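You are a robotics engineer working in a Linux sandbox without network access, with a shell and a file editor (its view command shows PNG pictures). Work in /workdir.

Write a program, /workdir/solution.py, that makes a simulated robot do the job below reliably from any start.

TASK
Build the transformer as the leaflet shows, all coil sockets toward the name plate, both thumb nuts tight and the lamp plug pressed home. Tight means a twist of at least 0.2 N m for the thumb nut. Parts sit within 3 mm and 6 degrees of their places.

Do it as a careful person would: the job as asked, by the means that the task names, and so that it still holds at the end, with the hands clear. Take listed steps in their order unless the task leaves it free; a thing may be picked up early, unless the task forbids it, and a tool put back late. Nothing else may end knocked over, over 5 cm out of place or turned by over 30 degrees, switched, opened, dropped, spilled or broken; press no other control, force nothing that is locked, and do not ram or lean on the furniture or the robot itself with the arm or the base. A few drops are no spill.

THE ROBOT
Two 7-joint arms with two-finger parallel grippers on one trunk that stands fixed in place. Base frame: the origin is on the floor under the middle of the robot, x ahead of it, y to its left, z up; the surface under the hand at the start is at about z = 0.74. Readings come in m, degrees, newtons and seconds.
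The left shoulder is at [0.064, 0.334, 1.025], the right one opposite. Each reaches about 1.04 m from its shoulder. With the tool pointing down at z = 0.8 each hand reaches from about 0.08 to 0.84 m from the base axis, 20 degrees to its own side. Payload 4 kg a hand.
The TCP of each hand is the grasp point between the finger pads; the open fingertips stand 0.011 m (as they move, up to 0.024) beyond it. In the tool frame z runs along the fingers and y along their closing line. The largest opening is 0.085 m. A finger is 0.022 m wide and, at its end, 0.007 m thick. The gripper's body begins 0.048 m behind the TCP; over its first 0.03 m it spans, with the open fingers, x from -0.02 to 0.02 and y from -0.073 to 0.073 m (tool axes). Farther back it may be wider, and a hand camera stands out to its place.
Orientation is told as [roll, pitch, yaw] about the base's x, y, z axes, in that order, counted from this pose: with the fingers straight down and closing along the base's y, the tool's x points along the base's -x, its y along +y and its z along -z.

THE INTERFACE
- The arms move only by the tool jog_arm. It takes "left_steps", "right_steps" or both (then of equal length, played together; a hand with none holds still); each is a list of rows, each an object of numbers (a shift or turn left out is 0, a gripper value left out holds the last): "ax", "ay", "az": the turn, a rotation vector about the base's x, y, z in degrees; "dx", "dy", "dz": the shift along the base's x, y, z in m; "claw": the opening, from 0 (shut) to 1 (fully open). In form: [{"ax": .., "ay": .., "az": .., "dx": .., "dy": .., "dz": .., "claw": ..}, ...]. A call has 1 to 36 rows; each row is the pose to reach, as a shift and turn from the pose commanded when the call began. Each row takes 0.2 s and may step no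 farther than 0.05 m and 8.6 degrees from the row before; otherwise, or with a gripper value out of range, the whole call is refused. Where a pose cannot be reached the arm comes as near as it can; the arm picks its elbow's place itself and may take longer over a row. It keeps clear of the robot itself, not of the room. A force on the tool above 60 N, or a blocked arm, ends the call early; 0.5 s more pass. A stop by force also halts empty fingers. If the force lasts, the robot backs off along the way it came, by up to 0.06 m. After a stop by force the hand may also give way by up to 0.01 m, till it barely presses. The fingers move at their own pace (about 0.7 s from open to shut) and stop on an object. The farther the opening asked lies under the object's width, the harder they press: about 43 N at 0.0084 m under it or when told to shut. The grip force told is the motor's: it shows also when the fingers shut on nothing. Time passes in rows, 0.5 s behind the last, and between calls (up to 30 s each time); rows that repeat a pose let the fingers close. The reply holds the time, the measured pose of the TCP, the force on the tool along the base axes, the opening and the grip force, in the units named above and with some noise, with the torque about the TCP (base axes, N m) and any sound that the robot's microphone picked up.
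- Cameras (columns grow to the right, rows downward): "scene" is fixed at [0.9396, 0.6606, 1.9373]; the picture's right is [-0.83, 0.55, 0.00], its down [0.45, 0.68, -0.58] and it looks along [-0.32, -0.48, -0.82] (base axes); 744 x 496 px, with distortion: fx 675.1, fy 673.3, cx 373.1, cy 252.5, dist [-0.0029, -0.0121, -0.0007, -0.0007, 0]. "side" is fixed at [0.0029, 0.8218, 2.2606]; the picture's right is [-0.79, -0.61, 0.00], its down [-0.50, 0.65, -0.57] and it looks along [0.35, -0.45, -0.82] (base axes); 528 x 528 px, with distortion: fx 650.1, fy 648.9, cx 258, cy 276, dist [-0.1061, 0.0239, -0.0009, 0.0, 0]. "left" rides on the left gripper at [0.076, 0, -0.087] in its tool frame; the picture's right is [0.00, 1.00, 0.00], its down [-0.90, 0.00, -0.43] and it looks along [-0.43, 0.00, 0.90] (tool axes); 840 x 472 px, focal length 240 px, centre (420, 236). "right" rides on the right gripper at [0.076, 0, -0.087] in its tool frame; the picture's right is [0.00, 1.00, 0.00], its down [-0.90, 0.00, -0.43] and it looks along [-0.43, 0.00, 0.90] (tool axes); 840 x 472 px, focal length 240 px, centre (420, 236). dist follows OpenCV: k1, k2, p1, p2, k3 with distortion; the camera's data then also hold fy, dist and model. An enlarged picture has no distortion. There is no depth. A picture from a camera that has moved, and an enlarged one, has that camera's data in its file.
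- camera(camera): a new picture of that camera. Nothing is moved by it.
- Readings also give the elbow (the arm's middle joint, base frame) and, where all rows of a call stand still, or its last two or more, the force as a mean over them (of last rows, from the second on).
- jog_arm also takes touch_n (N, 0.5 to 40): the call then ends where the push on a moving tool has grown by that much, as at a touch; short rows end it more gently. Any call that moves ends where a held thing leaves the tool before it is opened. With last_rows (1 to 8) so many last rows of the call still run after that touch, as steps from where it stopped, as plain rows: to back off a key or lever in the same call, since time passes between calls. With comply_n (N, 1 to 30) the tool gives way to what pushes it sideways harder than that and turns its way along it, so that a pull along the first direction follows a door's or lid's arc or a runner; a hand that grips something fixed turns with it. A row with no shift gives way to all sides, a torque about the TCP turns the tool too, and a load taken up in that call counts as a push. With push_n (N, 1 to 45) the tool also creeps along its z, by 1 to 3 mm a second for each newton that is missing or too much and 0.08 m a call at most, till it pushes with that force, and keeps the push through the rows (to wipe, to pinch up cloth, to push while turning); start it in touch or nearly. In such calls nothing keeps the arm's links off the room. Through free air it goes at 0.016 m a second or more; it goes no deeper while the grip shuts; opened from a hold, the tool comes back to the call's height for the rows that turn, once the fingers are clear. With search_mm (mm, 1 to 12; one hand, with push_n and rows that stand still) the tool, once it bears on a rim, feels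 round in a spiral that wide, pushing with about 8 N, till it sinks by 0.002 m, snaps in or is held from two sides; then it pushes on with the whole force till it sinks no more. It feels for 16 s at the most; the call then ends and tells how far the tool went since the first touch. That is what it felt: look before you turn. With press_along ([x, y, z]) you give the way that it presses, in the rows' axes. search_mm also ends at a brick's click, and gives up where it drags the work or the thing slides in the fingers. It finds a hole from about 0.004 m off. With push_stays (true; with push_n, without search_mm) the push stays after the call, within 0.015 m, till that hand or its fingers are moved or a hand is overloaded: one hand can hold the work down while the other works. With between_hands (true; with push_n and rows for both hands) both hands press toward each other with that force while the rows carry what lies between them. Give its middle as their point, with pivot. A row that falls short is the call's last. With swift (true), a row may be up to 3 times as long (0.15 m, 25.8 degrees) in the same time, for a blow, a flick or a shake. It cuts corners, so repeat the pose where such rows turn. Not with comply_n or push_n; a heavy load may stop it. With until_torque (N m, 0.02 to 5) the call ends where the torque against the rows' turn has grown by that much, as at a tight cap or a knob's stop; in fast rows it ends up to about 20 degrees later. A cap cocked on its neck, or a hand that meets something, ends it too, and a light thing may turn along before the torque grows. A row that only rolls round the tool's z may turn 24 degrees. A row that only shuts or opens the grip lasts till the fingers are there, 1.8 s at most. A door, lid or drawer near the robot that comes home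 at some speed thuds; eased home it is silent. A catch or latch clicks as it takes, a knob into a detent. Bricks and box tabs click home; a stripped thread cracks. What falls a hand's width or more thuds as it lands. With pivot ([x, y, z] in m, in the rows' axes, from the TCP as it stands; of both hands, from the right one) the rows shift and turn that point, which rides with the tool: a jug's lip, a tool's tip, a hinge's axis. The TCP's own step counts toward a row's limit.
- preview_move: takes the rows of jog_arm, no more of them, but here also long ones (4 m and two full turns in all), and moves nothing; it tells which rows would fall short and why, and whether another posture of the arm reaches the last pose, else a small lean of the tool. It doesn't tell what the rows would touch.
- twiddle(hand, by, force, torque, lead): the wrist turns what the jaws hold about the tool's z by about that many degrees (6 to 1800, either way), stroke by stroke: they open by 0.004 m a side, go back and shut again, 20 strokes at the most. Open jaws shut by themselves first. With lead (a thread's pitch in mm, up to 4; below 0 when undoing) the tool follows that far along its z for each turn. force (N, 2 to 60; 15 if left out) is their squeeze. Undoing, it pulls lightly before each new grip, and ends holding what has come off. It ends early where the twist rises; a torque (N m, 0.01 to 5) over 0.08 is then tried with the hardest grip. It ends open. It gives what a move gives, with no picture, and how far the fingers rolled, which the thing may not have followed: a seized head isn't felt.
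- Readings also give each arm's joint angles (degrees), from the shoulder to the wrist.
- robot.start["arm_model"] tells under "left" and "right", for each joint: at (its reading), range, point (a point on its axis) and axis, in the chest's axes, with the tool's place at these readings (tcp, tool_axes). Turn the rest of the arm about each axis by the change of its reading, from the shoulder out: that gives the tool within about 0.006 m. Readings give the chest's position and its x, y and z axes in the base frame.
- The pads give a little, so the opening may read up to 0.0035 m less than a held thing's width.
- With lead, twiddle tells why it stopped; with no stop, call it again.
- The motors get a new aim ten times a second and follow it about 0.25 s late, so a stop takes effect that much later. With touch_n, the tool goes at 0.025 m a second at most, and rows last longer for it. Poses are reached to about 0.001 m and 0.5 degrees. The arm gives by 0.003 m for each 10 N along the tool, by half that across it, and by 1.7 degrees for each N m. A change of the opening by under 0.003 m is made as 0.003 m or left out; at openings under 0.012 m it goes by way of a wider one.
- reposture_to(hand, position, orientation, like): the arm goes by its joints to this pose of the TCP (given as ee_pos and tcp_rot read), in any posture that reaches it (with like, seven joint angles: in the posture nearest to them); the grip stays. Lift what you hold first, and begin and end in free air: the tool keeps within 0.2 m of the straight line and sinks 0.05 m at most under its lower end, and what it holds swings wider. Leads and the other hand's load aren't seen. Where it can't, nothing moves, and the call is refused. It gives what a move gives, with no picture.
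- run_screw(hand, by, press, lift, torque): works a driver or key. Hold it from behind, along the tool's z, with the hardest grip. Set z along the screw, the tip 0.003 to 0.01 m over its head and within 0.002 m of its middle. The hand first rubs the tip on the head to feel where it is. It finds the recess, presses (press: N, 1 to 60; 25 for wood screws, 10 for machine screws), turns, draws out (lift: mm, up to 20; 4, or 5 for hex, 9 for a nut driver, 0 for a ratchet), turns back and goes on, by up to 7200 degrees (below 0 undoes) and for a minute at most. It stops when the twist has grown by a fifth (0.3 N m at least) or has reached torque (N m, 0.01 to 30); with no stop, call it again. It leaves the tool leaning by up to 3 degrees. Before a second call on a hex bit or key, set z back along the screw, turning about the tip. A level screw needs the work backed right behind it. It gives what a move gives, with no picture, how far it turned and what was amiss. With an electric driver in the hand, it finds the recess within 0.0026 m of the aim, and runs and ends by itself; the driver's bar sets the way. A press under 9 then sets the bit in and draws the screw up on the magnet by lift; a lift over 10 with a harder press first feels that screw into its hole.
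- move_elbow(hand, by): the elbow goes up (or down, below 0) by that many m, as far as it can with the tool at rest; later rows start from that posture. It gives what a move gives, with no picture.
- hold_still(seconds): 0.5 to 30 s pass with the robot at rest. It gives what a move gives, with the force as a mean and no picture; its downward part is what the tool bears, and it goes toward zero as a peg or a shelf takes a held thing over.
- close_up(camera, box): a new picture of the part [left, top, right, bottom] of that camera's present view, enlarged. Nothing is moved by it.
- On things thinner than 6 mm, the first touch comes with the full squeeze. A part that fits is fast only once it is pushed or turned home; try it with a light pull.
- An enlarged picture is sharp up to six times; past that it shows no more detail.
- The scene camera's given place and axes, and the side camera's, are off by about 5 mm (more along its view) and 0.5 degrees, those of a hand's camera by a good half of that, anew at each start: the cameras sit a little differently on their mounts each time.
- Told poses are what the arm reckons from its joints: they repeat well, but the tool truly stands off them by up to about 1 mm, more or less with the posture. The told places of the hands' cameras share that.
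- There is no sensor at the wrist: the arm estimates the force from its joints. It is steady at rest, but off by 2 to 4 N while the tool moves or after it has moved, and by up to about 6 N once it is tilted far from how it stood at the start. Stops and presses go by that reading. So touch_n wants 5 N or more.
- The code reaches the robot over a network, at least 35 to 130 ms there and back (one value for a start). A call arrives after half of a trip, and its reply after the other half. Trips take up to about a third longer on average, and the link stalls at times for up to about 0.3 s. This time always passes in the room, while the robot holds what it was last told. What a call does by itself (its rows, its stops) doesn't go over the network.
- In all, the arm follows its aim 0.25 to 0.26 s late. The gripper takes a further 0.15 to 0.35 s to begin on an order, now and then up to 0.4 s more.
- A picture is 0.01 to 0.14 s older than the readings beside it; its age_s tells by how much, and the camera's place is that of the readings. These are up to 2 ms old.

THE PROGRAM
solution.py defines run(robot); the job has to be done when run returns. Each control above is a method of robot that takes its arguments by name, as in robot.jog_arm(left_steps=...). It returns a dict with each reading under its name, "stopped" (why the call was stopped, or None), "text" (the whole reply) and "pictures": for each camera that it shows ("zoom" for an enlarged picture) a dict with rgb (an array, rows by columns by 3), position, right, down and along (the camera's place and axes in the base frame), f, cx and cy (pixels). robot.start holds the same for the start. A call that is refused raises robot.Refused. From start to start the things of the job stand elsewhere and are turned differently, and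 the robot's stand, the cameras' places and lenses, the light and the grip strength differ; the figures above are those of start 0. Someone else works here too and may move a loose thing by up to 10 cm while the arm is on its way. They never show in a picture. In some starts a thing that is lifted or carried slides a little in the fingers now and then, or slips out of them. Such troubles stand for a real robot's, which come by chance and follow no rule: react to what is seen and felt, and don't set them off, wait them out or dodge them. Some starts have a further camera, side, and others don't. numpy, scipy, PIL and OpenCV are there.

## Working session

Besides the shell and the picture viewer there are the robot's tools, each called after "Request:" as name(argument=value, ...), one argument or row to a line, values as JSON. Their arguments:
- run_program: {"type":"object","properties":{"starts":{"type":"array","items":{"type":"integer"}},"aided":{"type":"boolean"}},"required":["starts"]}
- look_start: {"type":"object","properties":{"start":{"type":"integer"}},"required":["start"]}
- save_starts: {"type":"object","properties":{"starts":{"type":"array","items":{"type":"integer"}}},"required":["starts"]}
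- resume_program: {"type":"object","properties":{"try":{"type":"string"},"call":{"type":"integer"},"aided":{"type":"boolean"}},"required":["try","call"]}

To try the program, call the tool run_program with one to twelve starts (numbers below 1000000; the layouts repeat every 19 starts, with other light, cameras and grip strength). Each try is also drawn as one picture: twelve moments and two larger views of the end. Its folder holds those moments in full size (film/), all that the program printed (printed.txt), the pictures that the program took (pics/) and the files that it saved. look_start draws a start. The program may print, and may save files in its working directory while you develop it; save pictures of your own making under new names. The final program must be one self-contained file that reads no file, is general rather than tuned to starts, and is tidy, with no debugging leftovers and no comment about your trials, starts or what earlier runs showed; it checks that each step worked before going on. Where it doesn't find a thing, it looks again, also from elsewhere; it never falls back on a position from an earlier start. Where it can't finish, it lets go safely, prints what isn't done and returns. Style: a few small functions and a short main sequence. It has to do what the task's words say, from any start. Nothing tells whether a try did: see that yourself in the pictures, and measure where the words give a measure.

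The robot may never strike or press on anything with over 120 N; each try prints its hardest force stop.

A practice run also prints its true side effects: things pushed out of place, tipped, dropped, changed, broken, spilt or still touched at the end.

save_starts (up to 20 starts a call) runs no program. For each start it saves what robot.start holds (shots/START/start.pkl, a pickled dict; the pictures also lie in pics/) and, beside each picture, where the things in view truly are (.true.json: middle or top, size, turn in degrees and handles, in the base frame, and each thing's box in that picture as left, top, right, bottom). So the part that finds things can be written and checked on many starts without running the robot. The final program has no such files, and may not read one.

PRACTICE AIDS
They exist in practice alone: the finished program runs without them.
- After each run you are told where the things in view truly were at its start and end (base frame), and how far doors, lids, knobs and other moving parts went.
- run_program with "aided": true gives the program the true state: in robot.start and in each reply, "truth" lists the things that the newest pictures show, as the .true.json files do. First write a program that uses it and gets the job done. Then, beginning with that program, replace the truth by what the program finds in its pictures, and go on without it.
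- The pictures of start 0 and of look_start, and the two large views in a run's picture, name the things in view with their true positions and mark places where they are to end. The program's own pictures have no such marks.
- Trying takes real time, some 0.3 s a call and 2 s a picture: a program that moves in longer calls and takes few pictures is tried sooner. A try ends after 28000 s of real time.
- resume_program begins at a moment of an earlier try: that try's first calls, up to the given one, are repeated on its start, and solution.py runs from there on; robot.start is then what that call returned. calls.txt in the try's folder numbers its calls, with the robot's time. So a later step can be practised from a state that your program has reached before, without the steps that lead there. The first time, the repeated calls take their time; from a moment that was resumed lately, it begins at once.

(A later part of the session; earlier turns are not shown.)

```bash
cd /workdir && cat src/5_*.py src/6_*.py
```

```text
# ---------------------------------------------------------------- the bench

VIEWPOINTS = (0.17, 0.06, 0.28)  # how far to its side a hand stands to look the table over
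MARGIN = 0.02
SLIDE = 0.01  # a load is given this much more room below it, as it may slide in the fingers


class Bench:
    """What is known of the table: what is built on the base, and where the other things lie."""

    def __init__(self, robot):
        self.arms = [Arm(robot, "left", 1), Arm(robot, "right", -1)]
        self.built = {}  # poses in the base's axes
        self.loose = {}
        self.leaflet = self.holder = None
        self.held = None  # the name and the grasp of the part in a hand
        self.blanks = []  # a part's name and a pose at which a close look didn't find it

    def standing(self, arm):
        """The base and what is built on it."""
        return [(BASE.shape, arm.base)] + [(STEPS[name].kind.shape, arm.base @ pose) for name, pose in self.built.items()]

    def things(self, arm, without=None):
        others = [(LEAFLET, self.leaflet), (HOLDER.shape, self.holder)]
        others += [(STEPS[name].kind.shape, pose) for name, pose in self.loose.items() if name != without]
        return self.standing(arm) + [(shape, pose) for shape, pose in others if pose is not None]

    def room(self, arm, pose, gap, load):
        """The free space round the hand and round its load, a list of (shape, pose in the hand)."""
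        things = self.things(arm)
        bodies = [(hand(gap), pose)] + [(shape, raised(pose @ hold, -SLIDE)) for shape, hold in load]
        return min(clearance(shape, at, things, arm.base[2, 3]) for shape, at in bodies)

    def clear(self, arm, pose, gap=OPEN, load=()):
        """The pose, raised till the hand is well clear of everything."""
        while pose[2, 3] < arm.base[2, 3] + 0.45:
            lack = MARGIN - self.room(arm, arm.drawn_in(pose), gap, load)
            if lack < 0:
                return arm.drawn_in(pose)
            pose = raised(pose, lack + 0.003)
        raise Setback(f"the {arm.name} hand has no room")

    def travel(self, arm, goal, gap=None, load=()):
        """Takes the hand up, over everything on the way and down to the goal; the other hand makes way first."""
        for other in self.arms:
            if other is not arm:
                self.park(other)
        self.cross(arm, goal, gap, load)

    def park(self, arm):
        if not arm.parked:
            self.cross(arm, arm.home, OPEN, ())

    def cross(self, arm, goal, gap, load):
        """Follows the straight way, raised wherever something is near it; a load stays low till it has to climb."""
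        if arm.twisted and not load:
            arm.untwist()
        start = arm.pose
        way = [start] + arm.line(start, goal, 0.02)
        if load:
            way = [raised(pose, min(start[2, 3], goal[2, 3]) - pose[2, 3]) for pose in way]
        heights = maximum_filter1d([self.clear(arm, pose, max(gap or 0, arm.gap), load)[2, 3] for pose in way], 3)
        corners = [start] + [raised(pose, z - pose[2, 3]) for pose, z in zip(way, heights)] + [goal]
        arm.follow([arm.drawn_in(pose) for a, b in zip(corners, corners[1:]) for pose in arm.line(a, b, 0.025)], gap)


def colour_looks(views, base, things):
    areas = [open_table(view, base, things) for view in views]
    return [(view, area, colour_masks(view, area)) for view, area in zip(views, areas) if area.sum() > 5000]


def sightings(looks, kind, table, fallen=False):
    """The places where a thing of this kind may lie, each with a score of up to 1."""
    return [((score + agreement(looks, kind, pose)) / 2 - 0.03 * (rest is not kind.rests[0]), pose)
            for view, _, masks in looks for rest in kind.rests[:None if fallen else 1]
            for score, pose in spot(view, masks[kind.colour], kind, rest, table)]


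def overlook(bench, arm, aside):
    """Wide pictures of the near and the far half of the table on this arm's side."""
    views = []
    for ahead, pitch in ((0.46, 0), (0.66, 15)):
        bench.travel(arm, tool((ahead, aside * arm.side, arm.base[2, 3] + 0.3), 180, pitch), OPEN)
        views.append(arm.look())
    return views


def find_base(bench, arm, views):
    table = arm.base[2, 3]
    feet = [sheet_foot(view, masks["light"], table) for view, _, masks in colour_looks(views, arm.base, [])]
    length, leaflet = max(feet, key=lambda foot: foot[0])
    if length > (0.15 if bench.leaflet is None else 0.39):
        bench.leaflet = leaflet
    found = sightings(colour_looks(views, arm.base, bench.things(arm)[1:]), BASE, table)
    score, pose = max(found, key=lambda sighting: sighting[0], default=(0, None))
    if score < 0.55:
        raise Setback("the base isn't seen")
    arm.base = pose


def calibrate(bench, arm):
    """Measures how the camera sits on the hand and where the base is, from the finger pads and the base."""
    shots = []
    for yaw in (90, -90):
        bench.travel(arm, tool(arm.base[:3, 3] + (-0.03, 0, 0.2), yaw), OPEN)
        shots += [(arm.look(carry(arm.pose @ PAD_AXES, PADS.skin)), PADS), (arm.look(carry(arm.base, BASE.shape.skin)), BASE.shape)]

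    def sight(view, shape):
        def place(x):
            pose = view.hand @ PAD_AXES if shape is PADS else nudged(arm.base, x[6:])
            return view.pose @ inv(view.hand @ nudged(arm.mount, x[:6])) @ pose

        view.pose = view.hand @ arm.mount
        return Sight(view, shape, place, [] if shape is PADS else [view.fingers])

    def refine(some, spread):
        x, quality = fit([sight(*shot) for shot in some], spread)
        arm.mount, arm.base = nudged(arm.mount, x[:6]), nudged(arm.base, x[6:])
        return quality

    refine(shots[::2], (4, 4, 4, 0.3, 0.3, 0.3) + (0.01,) * 6)
    arm.base = fit_pose([sight(*shots[1]).view], BASE.shape, arm.base, (7, 7, 2, 0.1, 0.1, 4)).pose
    if refine(shots, (1, 1, 1, 0.4, 0.4, 0.4, 2, 2, 2, 0.1, 0.1, 0.6)) < 0.3:
        raise Setback("the base can't be measured")


def find_parts(bench, arm, views, sought=None):
    """Shares out what the pictures show among the lamp's holder and the parts that are not yet built in.

    The sought part may have fallen over. It is the last to be given a place that suits another part just as well.
    """
    table, found = arm.base[2, 3], {}
    looks = colour_looks(views, arm.base, bench.standing(arm) + [(LEAFLET, bench.leaflet)] * (bench.leaflet is not None))
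    kinds = {name: step.kind for name, step in STEPS.items() if name not in bench.built} | {"holder": HOLDER}
    offers = [(score - 0.001 * (name == sought), name, pose) for name, kind in kinds.items()
              for score, pose in sightings(looks, kind, table, name == sought)]
    for score, name, pose in sorted(offers, key=lambda offer: -offer[0]):
        taken = [(kinds[other].shape, place) for other, place in found.items()]
        blank = any(other == name and apart(pose, place)[0] < 0.02 for other, place in bench.blanks)
        if score > 0.4 and name not in found and not blank and clearance(kinds[name].shape, raised(pose, -0.004), taken) > -0.003:
            found[name] = pose
    if not sought and "right nut" in found and "left nut" in found:
        found["right nut"], found["left nut"] = sorted((found["left nut"], found["right nut"]), key=lambda pose: pose[1, 3])
    bench.holder = found.pop("holder", bench.holder)
    bench.loose = found


def look_again(bench, sought, aside):
    arms = sorted(bench.arms, key=lambda arm: arm.parked)
    find_parts(bench, arms[0], [view for arm in arms for view in overlook(bench, arm, aside)], sought)


def base_as_seen(bench, arm, view, covers):
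    """The base's pose by this picture of it and of what is built on it."""
    things = bench.standing(arm)

    def sight(shape, pose):
        others = [view.fingers, *covers] + [thing for thing in things if thing[0] is not shape]
        return Sight(view, shape, lambda x: nudged(arm.base, x) @ inv(arm.base) @ pose, others)

    return nudged(arm.base, fit([sight(*thing) for thing in things], (0.6, 0.6, 0.4, 0.08, 0.08, 0.15))[0])


def get_bearings(bench, arm):
    """Finds the base and sets the arm's camera by it; gives the wide pictures that showed it."""
    for aside in VIEWPOINTS:
        try:
            views = overlook(bench, arm, aside)
            find_base(bench, arm, views)
            calibrate(bench, arm)
        except Setback as setback:
            print(setback)
            arm.mount = CAMERA
            continue
        for view in views:
            view.pose = view.hand @ arm.mount
        return views
    raise Setback("the base can't be found")


def take_stock(bench):
    """Finds the base and the parts, looking from elsewhere while some are missing."""
    for arm in bench.arms:
        arm.straighten(arm.home)
    find_parts(bench, bench.arms[-1], [view for arm in bench.arms for view in get_bearings(bench, arm)])
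    for aside in VIEWPOINTS[1:]:
        if len(bench.loose) < len(STEPS):
            look_again(bench, None, aside)


# ---------------------------------------------------------------- choosing grasps

Grasp = namedtuple("Grasp", "arm pose hold width")  # the hand's pose, and the part's pose in the hand
BITE = 0.008  # how far the fingertips reach past a pinch, as a rule
STEEP = -0.45  # the fingers must point down at least this much
TIPS_GAP = 0.012
# Styles of grasp: the pitch about the closing line, the lean out of the pads' plane, the bite, and the least
# height of the fingers over the table. The greater height clears the base's plate.
SQUARE = [(pitch, 0, BITE, 0.002) for pitch in (0, 10, -10, 20, -20, 30, -30, 45, -45, 60, -60)] + [(0, 0, BITE, 0.0135)]
AWKWARD = [(pitch, lean, bite, floor) for pitch, _, _, floor in SQUARE
           for lean, bite in ((0, BITE), (0, BITE / 2), (8, BITE), (-8, BITE), (16, BITE), (-16, BITE))]


def grasps(bench, name, pose, styles):
    """The ways within reach to take a part that lies at this pose, the plainest first."""
    kind, found = STEPS[name].kind, []
    top = carry(pose, kind.shape.skin)[:, 2].max()
    for arm, (point, axis, width), turn in product(bench.arms, kind.pinches, (90, -90)):
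        line, table = pose[:3, :3] @ axis, arm.base[2, 3]
        for pitch, lean, bite, floor in styles if abs(line[2]) < 0.3 else ():
            square, leant = (tool(carry(pose, point), heading(line) + turn, pitch) @ frame(turn=angle * X)
                             @ frame((bite - fingertip(width)) * Z) for angle in (0, lean))
            lift = max(0, floor - clearance(hand(width), leant, [], table))
            at = raised(leant, lift)
            if lift < floor + 0.006 and top > table + floor + 0.003 and arm.reaches(at) and arm.reaches(raised(at, 0.04)):
                way, angle = apart(arm.pose, at)
                second = point is not kind.pinches[0][0] and kind is not NUT
                cost = abs(pitch) / 20 + abs(lean) / 4 + (bite < BITE) + floor * 100 + second + way + angle / 500
                found.append((cost, Grasp(arm, at, inv(raised(square, lift)) @ pose, width)))
    return [grasp for _, grasp in sorted(found, key=lambda entry: entry[0])]


def opening(bench, name, grasp, part, at):
    """How wide the hand can open round a part and on its way down to it; None if there is no room."""
    things = bench.things(grasp.arm, name) + [(STEPS[name].kind.shape, part)]
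    for gap in (min(OPEN, grasp.width + 0.018), grasp.width + 0.008):
        if all(clearance(hand(gap), raised(at, up), things) > (gap - grasp.width) / 8 for up in (0, 0.015, 0.04)):
            return gap


def can_put(bench, name, grasp, goal, slide=0):
    at = goal @ inv(grasp.hold)
    return (at[2, 2] < STEEP and grasp.arm.reaches(at) and grasp.arm.reaches(raised(at, slide * MM + 0.015))
            and clearance(hand(grasp.width), at, [], grasp.arm.base[2, 3]) > 0.001 and opening(bench, name, grasp, goal, at))


def seat_for(bench, name, grasp):
    """The part's pose in its seat, turned so that this grasp can put it there; None if it can't."""
    step, arm = STEPS[name], grasp.arm
    seats = [arm.base @ seat_of(name) @ twin for twin in step.kind.twins]
    for seat in sorted(seats, key=lambda seat: abs(arm.posture(seat @ inv(grasp.hold))[6])):
        if (step.kind is not NUT or grasp.hold[2, 2] < -0.995) and can_put(bench, name, grasp, seat, step.slide):
            return seat


def stages(bench, name, rest):
    """Poses on free spots before the base in which a part may be laid down, the nearest first."""
    base, shape = bench.arms[0].base, STEPS[name].kind.shape
    post = Shape([], bulk=[rod(0, 0, shape.radius / MM, 0, 60)])
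    offsets = sorted(product(np.arange(-0.25, 0.01, 0.04), np.arange(-0.32, 0.33, 0.04)), key=lambda offset: np.hypot(*offset))
    places = [base[:3, 3] + (*offset, 0) for offset in offsets]
    places = [at for at in places if clearance(post, frame(at), bench.things(bench.arms[0], name)) > 0.025]
    return [lying(shape, rest, at, yaw) for at in places[:12:2] for yaw in range(0, 360, 45)]


def plan(bench, name, pose, rests):
    """How to take a part and where to: its seat, or else a free spot and one of these rests that lead on to it."""
    for grasp in grasps(bench, name, pose, SQUARE):
        seat = seat_for(bench, name, grasp)
        if seat is not None and opening(bench, name, grasp, pose, grasp.pose):
            return grasp, seat
    for index, rest in enumerate(rests):
        spots = stages(bench, name, rest)
        leads_on = lru_cache(None)(lambda spot: plan(bench, name, spots[spot], rests[:index]))
        for grasp in grasps(bench, name, pose, AWKWARD):
            if (rest @ inv(grasp.hold))[2, 2] < STEEP and opening(bench, name, grasp, pose, grasp.pose):
                for spot, stage in enumerate(spots):
                    if can_put(bench, name, grasp, stage) and leads_on(spot):
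                        return grasp, stage


def plan_drag(bench, name):
    """The arm, its pose with the fingertips on top of a part, and the shift that draws the part into the open."""
    kind, pose = STEPS[name].kind, bench.loose[name]
    things = bench.things(bench.arms[0], name)
    top = carry(pose, kind.shape.middle) * [1, 1, 0] + carry(pose, kind.shape.skin)[:, 2].max() * Z

    def room(shape, at, shift):
        return [clearance(shape, frame(shift * share) @ at, things) for share in (0, 0.1, 0.3, 0.6, 1)]

    shift = max((frame(turn=angle * Z)[:3, 0] * 0.045 for angle in range(0, 360, 30)),
                key=lambda shift: np.prod(np.maximum(room(kind.shape, pose, shift)[1:], 0)))
    poses = [tool(top, yaw, pitch) @ frame(-fingertip(TIPS_GAP) * Z) for pitch in (0, 15, -15, 30, -30) for yaw in range(0, 360, 30)]
    for at, arm in product(poses, sorted(bench.arms, key=lambda arm: arm.parked)):
        if arm.reaches(at) and arm.reaches(frame(shift) @ at) and min(room(hand(TIPS_GAP), at, shift)) > 0.006:
            return arm, at, shift
    raise Setback(f"the {name} can't be taken as it lies")
```

```bash
cd /workdir && cat src/7_*.py; cat dev/ed.py dev/build.sh dev/log.py dev/sum.sh
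```

```text
# ---------------------------------------------------------------- handling parts

ON_TABLE, ASLANT = (4, 4, 0.3, 0.1, 0.1, 5), (5, 5, 5, 9, 9, 6)
IN_HAND = (2, 0.3, 2, 0.4, 4, 0.4)
GUIDED, LAID = (0.2, 0.2, 2, 0.3, 0.5, 2), (2, 2, 0.1, 0.1, 0.1, 2)
GOOD_FIT = 0.44
QUARTERS = (0, 90, 180, 270)
TWIST = 0.35
SHOULDER = 0.02  # the height of the plug's body


def close_look(arm, shape, pose):
    return arm.look(carry(pose, shape.middle + 1.3 * (shape.skin - shape.middle)))


def inspect(bench, arm, name):
    """Measures a loose part from close by; wide pictures may have taken one of its sides for another."""
    shape, pose = STEPS[name].kind.shape, bench.loose[name]
    guesses = [nudged(pose @ frame(shape.middle), np.r_[0 * Z, turn * Z]) @ frame(-shape.middle) for turn in QUARTERS]
    found = best_fit([close_look(arm, shape, pose)], shape, guesses, ON_TABLE, bench.things(arm, name))
    if found.quality < GOOD_FIT:
        raise Setback(f"the {name} isn't where it was")
    bench.loose[name] = found.pose


def walk_round(bench, name):
    """Looks at a part from four sides to see how it lies, as it may have fallen over; forgets it if it isn't there."""
    kind, pose, views = STEPS[name].kind, bench.loose[name], []
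    middle, foot = carry(pose, kind.shape.middle), carry(pose, kind.shape.skin)[:, 2].min()
    arm = min(bench.arms, key=lambda arm: np.linalg.norm(middle - arm.shoulder))
    for turn in QUARTERS:
        spot = tool(middle + 0.08 * Z, heading(middle - arm.shoulder) + 45 + turn) @ frame(0.04 * X)
        bench.travel(arm, bench.clear(arm, spot), OPEN)
        views.append(arm.look(around(pose, kind.shape, 0.04)))
    yaw = heading(min(pose[:3, :3].T, key=lambda axis: abs(axis[2])))
    guesses = [lying(kind.shape, rest, (*middle[:2], foot), yaw + turn) for rest in kind.rests for turn in QUARTERS]
    level, aslant = (best_fit(views, kind.shape, guesses, spread, bench.things(arm, name)) for spread in (ON_TABLE, ASLANT))
    found = aslant if aslant.evidence > 1.15 * level.evidence else level
    if found.evidence > 0:
        bench.loose[name] = found.pose
    else:
        bench.blanks.append((name, bench.loose.pop(name)))


def lower(arm, goal, force=10):
    """Brings the hand down till it is at the goal or is held back; tells by how much it is still too high."""
    near = raised(goal, np.clip(arm.pose[2, 3] - goal[2, 3], 0, 0.005))
    arm.play(arm.line(arm.pose, near, 0.004) + arm.line(near, goal, 0.0015) + [goal] * 2, touch_n=force)
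    return arm.pose[2, 3] - goal[2, 3]


def push_down(arm, force, rows, **options):
    arm.play([arm.pose] * rows, push_n=force, press_along=[0, 0, -1], **options)


def rise(arm, by):
    """Takes the hand straight up; after a push, the first call does little more than take the load off."""
    goal = arm.drawn_in(raised(arm.pose, by))
    for _ in range(2):
        if apart(arm.pose, goal)[0] > 0.003:
            arm.play(arm.line(arm.pose, goal, 0.01) + [goal] * 2)


def check_grip(name, grasp):
    if not grasp.arm.grips(grasp.width):
        raise Setback(f"the {name} isn't in the fingers")


def measure_hold(name, grasp, view):
    """How the part sits in the fingers; it may have slid down between them."""
    guesses = [frame(-slid * view.hand[2, :3] * [1, 0, 1]) @ grasp.hold for slid in np.arange(0, 0.025, 0.005)]
    found = best_fit([view], STEPS[name].kind.shape, guesses, IN_HAND, axes=view.hand)
    if found.quality < GOOD_FIT:
        raise Setback(f"the {name} isn't seen in the fingers")
    return grasp._replace(hold=found.pose)


def on_base(arm, pose):
    return (abs(carry(inv(arm.base), pose[:3, 3])[:2]) < (0.045, 0.09)).all()


def drag(bench, name):
    """Draws a part that is shut in out into the open, with the fingertips on top of it."""
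    arm, at, shift = plan_drag(bench, name)
    bench.travel(arm, raised(at, 0.025), TIPS_GAP)
    lower(arm, raised(at, -0.01), 5)
    arm.play(arm.line(arm.pose, frame(shift) @ arm.pose, 0.003), push_n=6, press_along=[0, 0, -1])
    rise(arm, 0.04)
    bench.loose[name] = frame(shift) @ bench.loose[name]


def size_up(bench, name):
    """Looks at a loose part from over the grasp that it calls for; gives that grasp and where to put the part."""
    rests, watcher = STEPS[name].kind.rests, None
    for _ in range(5):
        grasp, goal = plan(bench, name, bench.loose[name], rests) or (None, None)
        if grasp and watcher and grasp.arm is watcher[0] and apart(grasp.pose, watcher[1])[1] < 30:
            return grasp, goal
        if watcher and not grasp:
            drag(bench, name)
        watcher = (grasp or plan_drag(bench, name))[:2]
        bench.travel(watcher[0], bench.clear(watcher[0], raised(watcher[1], 0.07)), OPEN)
        inspect(bench, watcher[0], name)
    raise Setback(f"no good grasp is found for the {name}")


def pick(bench, name):
    """Takes a loose part up; gives the grasp and the pose that it is to be put in."""
    grasp, goal = size_up(bench, name)
    arm, pose = grasp.arm, bench.loose[name]
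    bench.travel(arm, raised(grasp.pose, 0.035), opening(bench, name, grasp, pose, grasp.pose))
    if lower(arm, grasp.pose) > 0.002:
        raise Setback(f"the fingers met something on the way to the {name}")
    arm.set_gap(grasp.width - 0.011)
    check_grip(name, grasp)
    grasp = measure_hold(name, grasp, arm.look(carry(pose, STEPS[name].kind.shape.skin)))
    bench.held = name, grasp
    del bench.loose[name]
    rise(arm, 0.035 + STEPS[name].slide * MM * on_base(arm, pose))
    check_grip(name, grasp)
    return grasp, goal


def release(bench, arm):
    arm.set_gap(min(OPEN, arm.gap + 0.009))
    bench.held = None
    rise(arm, 0.05)


def lay_down(bench, name, grasp, goal):
    """Puts the held part on the table."""
    arm, at = grasp.arm, goal @ inv(grasp.hold)
    bench.travel(arm, raised(at, 0.033), load=[(STEPS[name].kind.shape, grasp.hold)])
    lower(arm, raised(at, -0.001))
    release(bench, arm)
    bench.loose[name] = goal


def around(pose, shape, margin=0.05):
    """Points that a picture must hold to show a thing with its surroundings."""
    return carry(pose, np.vstack([shape.skin, shape.middle + margin * np.r_[np.eye(3), -np.eye(3)]]))


def footing(bench, arm, name, view, covers):
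    """The base's pose by this picture; for the plug, the pose that goes with the coil whose sockets take it."""
    if STEPS[name].kind is not PLUG:
        return base_as_seen(bench, arm, view, covers)
    others = [thing for thing in bench.standing(arm) if thing[0] is not YELLOW.shape] + covers
    found = fit_pose([view], YELLOW.shape, arm.base @ bench.built["yellow coil"], (1, 1, 0.5, 0.3, 0.5, 1.5), others)
    return found.pose @ inv(seat_of("yellow coil"))


def hover(bench, name, seat):
    """Brings the held part just over the way into its seat, by eye; gives the hand's pose with the part home."""
    grasp, step = bench.held[1], STEPS[name]
    arm, shape = grasp.arm, step.kind.shape
    bench.travel(arm, raised(seat @ inv(grasp.hold), step.slide * MM + 0.03), load=[(shape, grasp.hold)])
    view = arm.look(np.vstack([around(seat, shape), carry(arm.pose @ grasp.hold, shape.skin)]))
    grasp = measure_hold(name, grasp, view)
    bench.held = name, grasp
    at = footing(bench, arm, name, view, [(shape, view.hand @ grasp.hold)]) @ inv(arm.base) @ seat @ inv(grasp.hold)
    arm.go(raised(at, step.slide * MM + 0.006), 0.008)
    return at


def insert(bench, name, seat):
    """Slides the held part into its seat as far as a light push takes it, and lets go."""
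    grasp, step = bench.held[1], STEPS[name]
    arm = grasp.arm
    for _ in range(3):
        at = hover(bench, name, seat)
        end = raised(at, step.proud * MM)
        if lower(arm, raised(end, -0.002), 18) > 0.004 and arm.grips(grasp.width):
            push_down(arm, 15, 3, search_mm=4)
        check_grip(name, grasp)
        if arm.pose[2, 3] - end[2, 3] < 0.0025:
            return release(bench, arm)
        rise(arm, at[2, 3] + step.slide * MM + 0.02 - arm.pose[2, 3])
    raise Setback(f"the {name} doesn't go into its place")


def fetch(bench, name):
    """Takes a loose part to its seat, by way of free spots where it has to be taken anew."""
    for _ in range(5):
        grasp, goal = pick(bench, name)
        if on_base(grasp.arm, goal):
            return insert(bench, name, goal)
        lay_down(bench, name, grasp, goal)
    raise Setback(f"the {name} doesn't come to lie right")


def see_in_seat(bench, name):
    """The arm that looked and the part's pose in the base's axes; that is None unless it is in its seat or on the way in."""
    step, seat = STEPS[name], seat_of(name)
    arm, shape = min(bench.arms, key=lambda arm: arm.parked), step.kind.shape
    yaw = 0 if step.kind is PLUG else heading(arm.pose[:, 1]) - 90
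    bench.travel(arm, bench.clear(arm, tool(carry(arm.base @ seat, (shape.high + 0.055) * Z), yaw)), OPEN)
    view = arm.look(around(arm.base @ seat, shape))
    base = footing(bench, arm, name, view, [(shape, arm.base @ seat)])
    guesses = [base @ raised(seat, up * MM) for up in range(0, step.slide + 1, 5)]
    found = best_fit([view], shape, guesses, GUIDED if step.slide else LAID, bench.standing(arm))
    return arm, inv(base) @ found.pose if found.quality > GOOD_FIT else None


def screw_down(bench, arm, pose):
    """Turns a nut that sits on its stud till it is tight."""
    point, _, width = NUT.pinches[0]
    at = tool(carry(arm.base @ pose, point + (fingertip(width) - BITE) * Z), heading(arm.to_wrist(arm.base @ pose)) + 240)
    bench.travel(arm, raised(at, 0.03), width + 0.012)
    if lower(arm, at) > 0.002:
        raise Setback("the fingers met something on the way to the nut")
    for _ in range(6):
        stopped = arm.call("twiddle", hand=arm.name, by=900, lead=1, torque=TWIST)
        if stopped:
            break
    rise(arm, 0.05)
    if "torque asked for" not in (stopped or ""):
        raise Setback(f"the nut doesn't get tight: {stopped}")


def press_home(bench, arm, pose):
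    """Presses on the plug's shoulders, with a finger on either side of the bulb, till it snaps in."""
    gap = 0.02
    at = tool(carry(arm.base @ pose, (SHOULDER + fingertip(gap)) * Z), 0)
    bench.travel(arm, raised(at, 0.03), gap)
    lower(arm, raised(at, -0.003), 6)
    for force in range(20, 46, 5):
        push_down(arm, force, 10)
        if "snap" in arm.state["text"]:
            break
    rise(arm, 0.04)


def sits_right(name, pose):
    off = inv(seat_of(name)) @ pose
    return np.linalg.norm(off[:2, 3]) < 0.002 and abs(off[2, 3]) < 0.003 and apart(LEVEL, off)[1] < 4


def build_in(bench, name):
    """Brings a part to its seat, fastens it if it is a nut or the plug, and checks by eye that it sits right."""
    for _ in range(3):
        if name in bench.loose:
            fetch(bench, name)
        arm, pose = see_in_seat(bench, name)
        if pose is not None and STEPS[name].proud:
            (press_home if STEPS[name].kind is PLUG else screw_down)(bench, arm, pose)
            arm, pose = see_in_seat(bench, name)
        if pose is None:
            raise Setback(f"the {name} isn't seen in its place")
        if sits_right(name, pose):
            bench.built[name] = pose
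            return
        if not STEPS[name].proud:
            bench.loose[name] = arm.base @ pose
    raise Setback(f"the {name} doesn't sit right")


def free_hands(bench):
    """Lays down what a hand still holds, turning it as little as possible, and takes the hands up from where they are."""
    if bench.held and bench.held[1].arm.grips(bench.held[1].width):
        name, grasp = bench.held
        spots = [spot for rest in STEPS[name].kind.rests for spot in stages(bench, name, rest) if can_put(bench, name, grasp, spot)]
        if not spots:
            raise Setback(f"there is no free spot for the {name}")
        lay_down(bench, name, grasp, min(spots, key=lambda spot: apart(spot, grasp.arm.pose @ grasp.hold)[1]))
    for arm in bench.arms:
        if not arm.parked:
            release(bench, arm)


def recover(bench, name, aside):
    """Frees the hands and looks the table over. A part that isn't found there is then sought in its seat."""
    free_hands(bench)
    look_again(bench, name, aside)
    if name in bench.loose:
        walk_round(bench, name)


def persist(bench, name):
    """Builds a part in, beginning anew after a setback."""
    for aside in (None,) + 2 * VIEWPOINTS:
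        try:
            if aside:
                recover(bench, name, aside)
            return build_in(bench, name)
        except Setback as setback:
            print(f"{name}: {setback}")
    raise Setback(f"the {name} can't be built in")


def withdraw(bench):
    """Empties the hands and takes them out of the way."""
    for _ in range(3):
        try:
            if bench.held:
                free_hands(bench)
            for arm in bench.arms:
                bench.park(arm)
            return
        except Setback as setback:
            print(setback)


def run(robot):
    bench = Bench(robot)
    try:
        take_stock(bench)
        for name in STEPS:
            persist(bench, name)
    except Setback as setback:
        print(f"{setback}; not done:", ", ".join(name for name in STEPS if name not in bench.built))
    withdraw(bench)
def sub(f,a,b,n=1):
    f='/workdir/'+f; s=open(f).read(); assert s.count(a)==n,(f,a,s.count(a)); open(f,'w').write(s.replace(a,b))
def between(f,a,b,new):
    f='/workdir/'+f; s=open(f).read(); i=s.index(a); j=s.index(b,i) if b else len(s); open(f,'w').write(s[:i]+new+s[j:])
G,K,V,A,B,PL,W='src/1_geometry.py src/2_kit.py src/3_vision.py src/4_arm.py src/5_bench.py src/6_plan.py src/7_work.py'.split()
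#!/bin/bash
cd /workdir; cat src/*.py > solution.py; cp solution.py dev/sol.py
for f in "$@"; do cat dev/$f.py >> solution.py; done
python3 -c "import ast;ast.parse(open('solution.py').read())"


# ---- dev logging
import pickle, time, json, warnings; warnings.simplefilter("ignore")
np.set_printoptions(precision=2,suppress=True,linewidth=220)
_LOG=open('log.txt','w'); _N=[0]; _T0=time.time(); _SAVE=[True]
def log(*a):
    print(*a,file=_LOG,flush=True)
def ps(T): return f"{(T[:3,3]*1000).round(1)} {Rotation.from_matrix(T[:3,:3]).as_euler('xyz',degrees=True).round(2)}"
def tp(T): return ps(T@DOWN)
_call=Arm.call
def call(self,control,**k):
    r=_call(self,control,**k); _N[0]+=1
    rows=k.get(self.name+'_steps'); opt={a:b for a,b in k.items() if not a.endswith('_steps') and a not in('like','position','orientation')}
    extra=[l for l in self.state['text'].split('\n') if not l.startswith(('t:','left_','right_','chest','left joints','right joints','stops so far'))]
    log(f"  #{_N[0]} t{self.state['t']} {self.name[0]} {control[:4]}{len(rows) if rows else ''} {opt or ''} -> {tp(self.pose)} F{self.read('ft_force')} M{self.read('moment')} g{self.gap*1000:.1f}/{self.read('finger_force')} q{self.read('joint angles').round().astype(int).tolist()} L{self.leeway(self.read('elbow')):.2f}",*[e[:150] for e in extra],'|S' if r else '')
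    return r
Arm.call=call
_look=Arm.look
def look(self,points=None):
    v=_look(self,points); _N[0]+=1; v.n=_N[0]; log(f"  #{_N[0]} look {self.name} f={v.f:.0f}"); return v
Arm.look=look
def overlay(sight,x,img=None):
    view,shape,place,covers=sight; pose,eye=place(x),view.pose[:3,3]
    img=np.ascontiguousarray(view.rgb[:,:,::-1].astype(np.uint8)) if img is None else img
    seen=np.flatnonzero(shape.seen_from(carry(inv(pose),eye)))
    for cover,at in covers: seen=seen[~cover.hides(carry(inv(at)@pose,shape.points[seen]),carry(inv(at),eye))]
    for u in view.pixels(carry(pose,shape.points[seen])):
        if abs(u).max()<5000: cv2.circle(img,(int(round(u[0]*8)),int(round(u[1]*8))),7,(255,0,255),-1,cv2.LINE_AA,3)
    return img
def sname(shape):
    for n,v in globals().items():
        if v is shape or isinstance(v,Kind) and v.shape is shape: return n
    return 'X'
_fit=fit; _BEST={}
def fit(sights,spread):
    t=time.time(); x,q=_fit(sights,spread)
    if _QUIET[0]: return x,q
    log(f"     fit {'+'.join(sname(s.shape) for s in sights)} q={q:.2f} x={x} n={len(gather(sights,x,0.5)[0])} {time.time()-t:.1f}s")
    for s in sights:
        key=f"f{getattr(s.view,'n',0):03d}_{sname(s.shape)}"
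        if _SAVE[0] and q>=_BEST.get(key,0)-0.03: _BEST[key]=q; cv2.imwrite(key+'.jpg',overlay(s,x),[1,90])
    return x,q

_plan=plan; _D=[0]
def plan(bench,name,pose,rests):
    t=time.time(); _D[0]+=1
    try: r=_plan(bench,name,pose,rests)
    finally: _D[0]-=1
    if not _D[0]: log(f"   plan {name} at {ps(pose)}:",r and f"{r[0].arm.name} w{r[0].width*1000:.0f} {tp(r[0].pose)} -> {tp(r[1]@inv(r[0].hold))}",f"{time.time()-t:.1f}s")
    return r
_fp=find_parts
def find_parts(bench,arm,views,sought=None):
    pickle.dump([(v.rgb.astype(np.uint8),v.f,v.centre,v.hand,v.pose) for v in views]+[arm.base,bench.leaflet,bench.built,sought],open(f'survey{_N[0]}.pkl','wb')); _fp(bench,arm,views,sought)
    log('   found',{n[:7]:(carry(p,STEPS[n].kind.shape.middle)*1000).round().astype(int).tolist() for n,p in bench.loose.items()})

def print(*a,file=None,flush=False,_p=print):
    if file is None: _p('>>',*a,file=_LOG,flush=True)
    _p(*a,file=file,flush=flush)
_REC=[]
_fit_pose=fit_pose
def fit_pose(views,shape,pose,spread,covers=(),axes=LEVEL):
    r=_fit_pose(views,shape,pose,spread,covers,axes); view=views[0]
    _REC.append(dict(n=view.n,f=view.f,centre=view.centre,hand=view.hand,pose=view.pose,gap=view.gap,shape=sname(shape),guess=pose,spread=spread,covers=[(sname(s),p) for s,p in covers],axes=axes,result=tuple(r),
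        more=[dict(n=v.n,f=v.f,centre=v.centre,hand=v.hand,pose=v.pose,gap=v.gap) for v in views[1:]]))
    _ALL.append(r); return r
_ALL=[]; _best_fit=best_fit; _QUIET=[0]
def best_fit(views,shape,guesses,spread,covers=(),axes=LEVEL):
    _ALL.clear(); _QUIET[0]=1; t=time.time()
    try: r=_best_fit(views,shape,guesses,spread,covers,axes)
    finally: _QUIET[0]=0
    other=max([f.evidence for f in _ALL if apart(f.pose,r.pose)[1]>20 or apart(f.pose,r.pose)[0]>.003],default=-999)
    k=[i for i,f in enumerate(_ALL) if f is r][0]
    log(f"     best {sname(shape)} of {len(guesses)} #{k} q={r.quality:.2f} e={r.evidence:.0f}/{other:.0f} {ps(r.pose)} d={(carry(r.pose,shape.middle)-carry(guesses[0],shape.middle))*1000} {time.time()-t:.1f}s")
    for v in views: cv2.imwrite(f"f{v.n:03d}_{sname(shape)}.jpg",overlay(Sight(v,shape,lambda x:axes@r.pose,[v.fingers,*covers]),0),[1,90])
    pickle.dump(_REC,open('fits.pkl','wb')); return r
_look2=Arm.look
def look(self,points=None):
    v=_look2(self,points); v.gap=self.gap; cv2.imwrite(f'v{v.n:03d}.png',v.rgb[:,:,::-1].astype(np.uint8),[16,1]); return v
Arm.look=look
def checkpoint(b):
    d=dict(arms=[{k:v for k,v in vars(a).items() if k!='robot'} for a in b.arms],bench={k:v for k,v in vars(b).items() if k not in('arms','held')},n=_N[0],
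           held=b.held and (b.held[0],b.arms.index(b.held[1].arm),tuple(b.held[1][1:])))
    pickle.dump(d,open(f'ck{_N[0]}.pkl','wb')); log('checkpoint',_N[0])
def restore(robot):
    d=pickle.loads(_CK); b=Bench.__new__(Bench); vars(b).update(d['bench']); b.arms=[]; _N[0]=d['n']
    for v in d['arms']:
        a=Arm.__new__(Arm); vars(a).update(v); a.robot=robot; b.arms.append(a)
        if a.name+'_ee_pos' in robot.start: a.state=robot.start
    b.held=d['held'] and (d['held'][0],Grasp(b.arms[d['held'][1]],*d['held'][2]))
    return b

_bi=build_in
def build_in(b,n):
    log('==',n); checkpoint(b); _bi(b,n); log('built',n,ps(b.built[n]))
_sis=see_in_seat
def see_in_seat(b,n):
    r=_sis(b,n); log('   in seat',r[1] is not None and ps(inv(seat_of(n))@r[1])); return r

_Bench_init=Bench.__init__; _TR={}
def _binit(self,robot):
    class Spy:
        Refused=robot.Refused; start=robot.start
        def __getattr__(s,k):
            def f(**a):
                r=getattr(robot,k)(**a)
                for t in r.get('truth') or []:
                    if isinstance(t,dict):
                        key=t['name']; val=(tuple(round(c*1000) for c in t.get('centre',())),t.get('yaw'),tuple(round(c*1000) for c in t.get('size',())))
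                        if val not in _TR.setdefault(key,set()): _TR[key].add(val); log('       truth',key,*val,{k:v for k,v in t.items() if k not in('name','centre','yaw','size','box')} or '')
                return r
            return f
    _Bench_init(self,Spy())
Bench.__init__=_binit
#!/bin/bash
for d in /workdir/runs/$1_*; do echo "--- $(basename $d) $(grep -E '^  #.* t[0-9]' $d/log.txt | tail -1 | cut -d' ' -f3-4) built $(grep -c '^built' $d/log.txt)"; grep -E "^>>|\|S" $d/log.txt | grep -v "torque asked" | sed -E 's/ q\[[^]]*\]//; s/ M\[[^]]*\]//; s/the force on the tool changed.*/touch/' | cut -c1-${2:-230}; done
```

```bash
cd /workdir && cat dev/cal.py; echo -----; cat dev/hold2.py; echo ----; cat dev/pl.py; echo ----; cat dev/pl2.py; echo
```

```text
from replay import *
import json,re,types
np.set_printoptions(precision=2,suppress=True,linewidth=200)
OLD=load()
NEW=load([("nudged(arm.mount, x[:6])) @ pose","frame(x[:3] * MM, x[3:6]) @ arm.mount) @ pose"),("arm.mount, arm.base = nudged(arm.mount, x[:6]),","arm.mount, arm.base = frame(x[:3] * MM, x[3:6]) @ arm.mount,"),("(1, 1, 1, 0.4, 0.4, 0.4, 2, 2, 2, 0.1, 0.1, 0.6)","(0.15, 0.15, 0.15, 0.3, 0.5, 0.3, 2, 2, 1, 0.1, 0.1, 0.6)")])
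def pic(f):
    j=json.load(open(f)); j['rgb']=cv2.imread(f[:-4]+'png')[:,:,::-1]; return j
rng=np.random.default_rng(0)
for d in sorted(sum((glob.glob('/workdir/runs/'+p) for p in sys.argv[1:]),[])):
    zs=sorted(glob.glob(d+'/pics/*zoom.json'))[:8]
    bases=[r['guess'] for r in records(d.split('/')[-1]) if r['shape']=='BASE'][:2]
    if len(bases)<2: continue
    for k in(0,1):
        out=[]
        for g in(OLD,NEW):
            P=iter([pic(f) for f in zs[4*k:4*k+4]])
            arm=types.SimpleNamespace(mount=g['CAMERA'],base=bases[k],pose=np.eye(4)); arm.look=lambda p,arm=arm,g=g,P=P:g['View'](next(P),arm.mount,.085)
            qs=[]; f0=g['fit']
            def f(s,sp): r=f0(s,sp); qs.append(r[1]); return r
            g['fit']=f; g['calibrate'](types.SimpleNamespace(travel=lambda *a:0),arm); g['fit']=f0
            out.append((arm.mount@np.linalg.inv(g['CAMERA']),arm.base,qs))
        (m0,b0,q0),(m1,b1,q1)=out
        print(d[-11:],k,f'q {q0[-1]:.3f} {q1[-1]:.3f}','dm',(m1-m0)[:3,3]*1e3,OLD['turn_of'](m1)-OLD['turn_of'](m0),'db',(b1-b0)[:3,3]*1e3,'z',round(b1[2,3]*1e3,1),'rot',OLD['turn_of'](m1),flush=True)
-----
from replay import *
np.set_printoptions(precision=1,suppress=True,linewidth=200)
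g=load(eval(sys.argv[3]) if len(sys.argv)>3 else ()); globals().update({k:g[k] for k in 'frame inv turn_of fit_pose best_fit Y apart'.split()})
KEPT=(0.15,0.15,0.15,0.3,0.3,0.3)
for d in sorted(glob.glob('/workdir/runs/'+sys.argv[1])):
    R=list(records(d.split('/')[-1])); groups=[]
    for r in R:
        if groups and groups[-1][0]['n']==r['n'] and groups[-1][0]['shape']==r['shape']: groups[-1].append(r)
        else: groups.append([r])
    table=None; hold=None
    for G in groups:
        r=G[0]; best=max(G,key=lambda r:r['result'][2])['result']
        if sys.argv[2]!='all' and r['shape'] not in sys.argv[2].split(','): continue
        if tuple(r['spread'])==g['ON_TABLE']: table=best[0]; hold=None; continue
        if tuple(r['spread'])!=(2, 0.3, 2, 0.4, 4, 0.4): continue
        v=view(g,r); S=shape(g,r['shape']); tag='hover'
        if hold is None:
            m=inv(v.hand)@table@inv(r['guess']); hold=frame(m[:3,3]*[1,0,1],turn_of(m)*Y)@r['guess']; tag='pick '
        k=fit_pose([v],S,hold,KEPT,axes=v.hand)
        sl=[(s,fit_pose([v],S,frame(-s*1e-3*v.hand[2,:3]*[1,0,1])@hold,KEPT,axes=v.hand)) for s in range(2,12,2)]
        s,b=max(sl,key=lambda e:e[1].evidence)
        lo=fit_pose([v],S,hold,(2, 0.3, 2, 0.4, 4, 0.4),axes=v.hand)
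        print(d[-2:],r['shape'][:4].ljust(4),tag,f"kept q{k.quality:.2f} e{k.evidence:3.0f}",delta(g,r,k.pose,hold)[[0,2,4]],f"| slid{s} q{b.quality:.2f} e{b.evidence:3.0f} | loose q{lo.quality:.2f} e{lo.evidence:3.0f}",delta(g,r,lo.pose,hold)[[0,2,4]],'SLID' if b.quality>k.quality+.1 else '')
        hold=(b if b.quality>k.quality+.1 else k).pose
----
import pickle,sys,glob,time,re
sys.path.insert(0,'/workdir/dev')
from sol import *
from truth import layout
np.set_printoptions(precision=0,suppress=True,linewidth=200)
class R: pass
TN={'horseshoe core':'core','iron yoke':'yoke'}
def make(s):
    r=R(); r.start=dict(pickle.load(open(f'/workdir/shots/{s}/start.pkl','rb'))); b=Bench(r); L=layout(s)
    lf=[t for t in L if 'transformer leaflet' in t['name']]; res=[t for t in L if t['name']=='blue resistor']; h=[t for t in L if t['name']=='lamp holder']
    KN={1:(.635,.04),2:(.585,-.11),9:(.635,-.01),15:(.585,-.01),16:(.585,-.06)}
    c=KN[s] if s in KN else np.array(h[0]['centre'])+(-.055,.28,0) if h else np.array(res[0]['centre'])+(.098,-.617,0)
    for a in b.arms:
        a.base=frame((c[0],c[1],.74)); r.start[a.name+'_ee_pos']=a.home[:3,3]; r.start[a.name+'_tcp_rot']=[0,0,180]
    b.holder=frame((c[0]+.055,c[1]-.28,.74))
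    LF={0:(850,-68,1),1:(843,118,-5),2:(792,-165,2),3:(774,-185,8),4:(850,50,-1),5:(781,-60,0),6:(792,-167,2),7:(790,100,-4),8:(849,-60,1),12:(857,140,-3),14:(840,130,9)}
    if s in LF: b.leaflet=frame((LF[s][0]*MM,LF[s][1]*MM,.74),LF[s][2]*Z)@frame(turn=90*X)
    if lf: b.leaflet=frame((*lf[0]['centre'][:2],.74),(lf[0]['yaw']+90)*Z)@frame((-.097,0,0),90*X)
    nuts=sorted([t for t in L if t['name']=='thumb nut' and abs(t['centre'][1])<.5],key=lambda t:t['centre'][1])
    for t in L:
        n=TN.get(t['name'],t['name'])
        if n=='thumb nut': n='right nut' if t is nuts[0] else 'left nut'
        if n in STEPS: k=STEPS[n].kind; b.loose[n]=lying(k.shape,k.rests[0],np.array([*t['centre'][:2],.74]),t['yaw']+90)
    return b
def P(b,n):
    r=plan(b,n,b.loose[n],STEPS[n].kind.rests)
    if not r: a,at,sh=plan_drag(b,n); print('drag',a.name,at[:3,3]*1000,heading(at[:,1])-90,at[2,2]*100,sh*1000); b.loose[n]=frame(sh)@b.loose[n]; return P(b,n)
    return r
def desc(g,goal):
    at=goal@inv(g.hold); f=lambda T:f"{heading(T[:,1])-90:.0f}/{np.degrees(np.arccos(-T[2,2].clip(-1,1))):.0f}"
    return f"{g.arm.name[0]}{g.width*1000:.0f}:{f(g.pose)}>{f(at)}"
if __name__=='__main__':
  for s in range(19):
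    b=make(s); out=[]; t=time.time()
    for n in STEPS:
        if n not in b.loose: out.append(n+' unseen'); b.built[n]=seat_of(n); continue
        try:
            g,goal=P(b,n); d=desc(g,goal)
            if apart(goal,g.arm.base@seat_of(n))[0]>.005:
                b.loose[n]=goal; g,goal=P(b,n); d='*'+d+'+'+desc(g,goal)
        except Setback as e: d='FAIL'
        out.append(n[:3]+' '+d); del b.loose[n]; b.built[n]=seat_of(n)
    print(s,'leaf' if b.leaflet is not None else '',' '.join(out),f'{time.time()-t:.1f}s')
----
from pl import *
rng=np.random.default_rng(int(sys.argv[1]))
for n in sys.argv[2:] or ['core','red coil','green coil','yellow coil','left nut','lamp plug']:
  k=STEPS[n].kind
  for ri,rest in enumerate(k.rests):
    if not ri: continue
    s=int(rng.integers(19)); b=make(s); t=time.time()
    for m in STEPS:
        if m==n: break
        b.loose.pop(m,None); b.built[m]=seat_of(m)
    while True:
        p=lying(k.shape,rest,b.arms[0].base[:3,3]+(rng.uniform(-.2,.15),rng.uniform(-.3,.3),0),rng.uniform(0,360))
        if clearance(k.shape,p,b.things(b.arms[0],n))>0.01: break
    b.loose[n]=p; out=[]
    try:
        for _ in range(5):
            g,goal=P(b,n); out.append(desc(g,goal))
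            if on_base(g.arm,goal): break
            b.loose[n]=goal
    except Setback as e: out.append('FAIL')
    print(n,ri,'layout',s,(p[:2,3]-b.arms[0].base[:2,3])*1000,' + '.join(out),f'{time.time()-t:.0f}s',flush=True)
```

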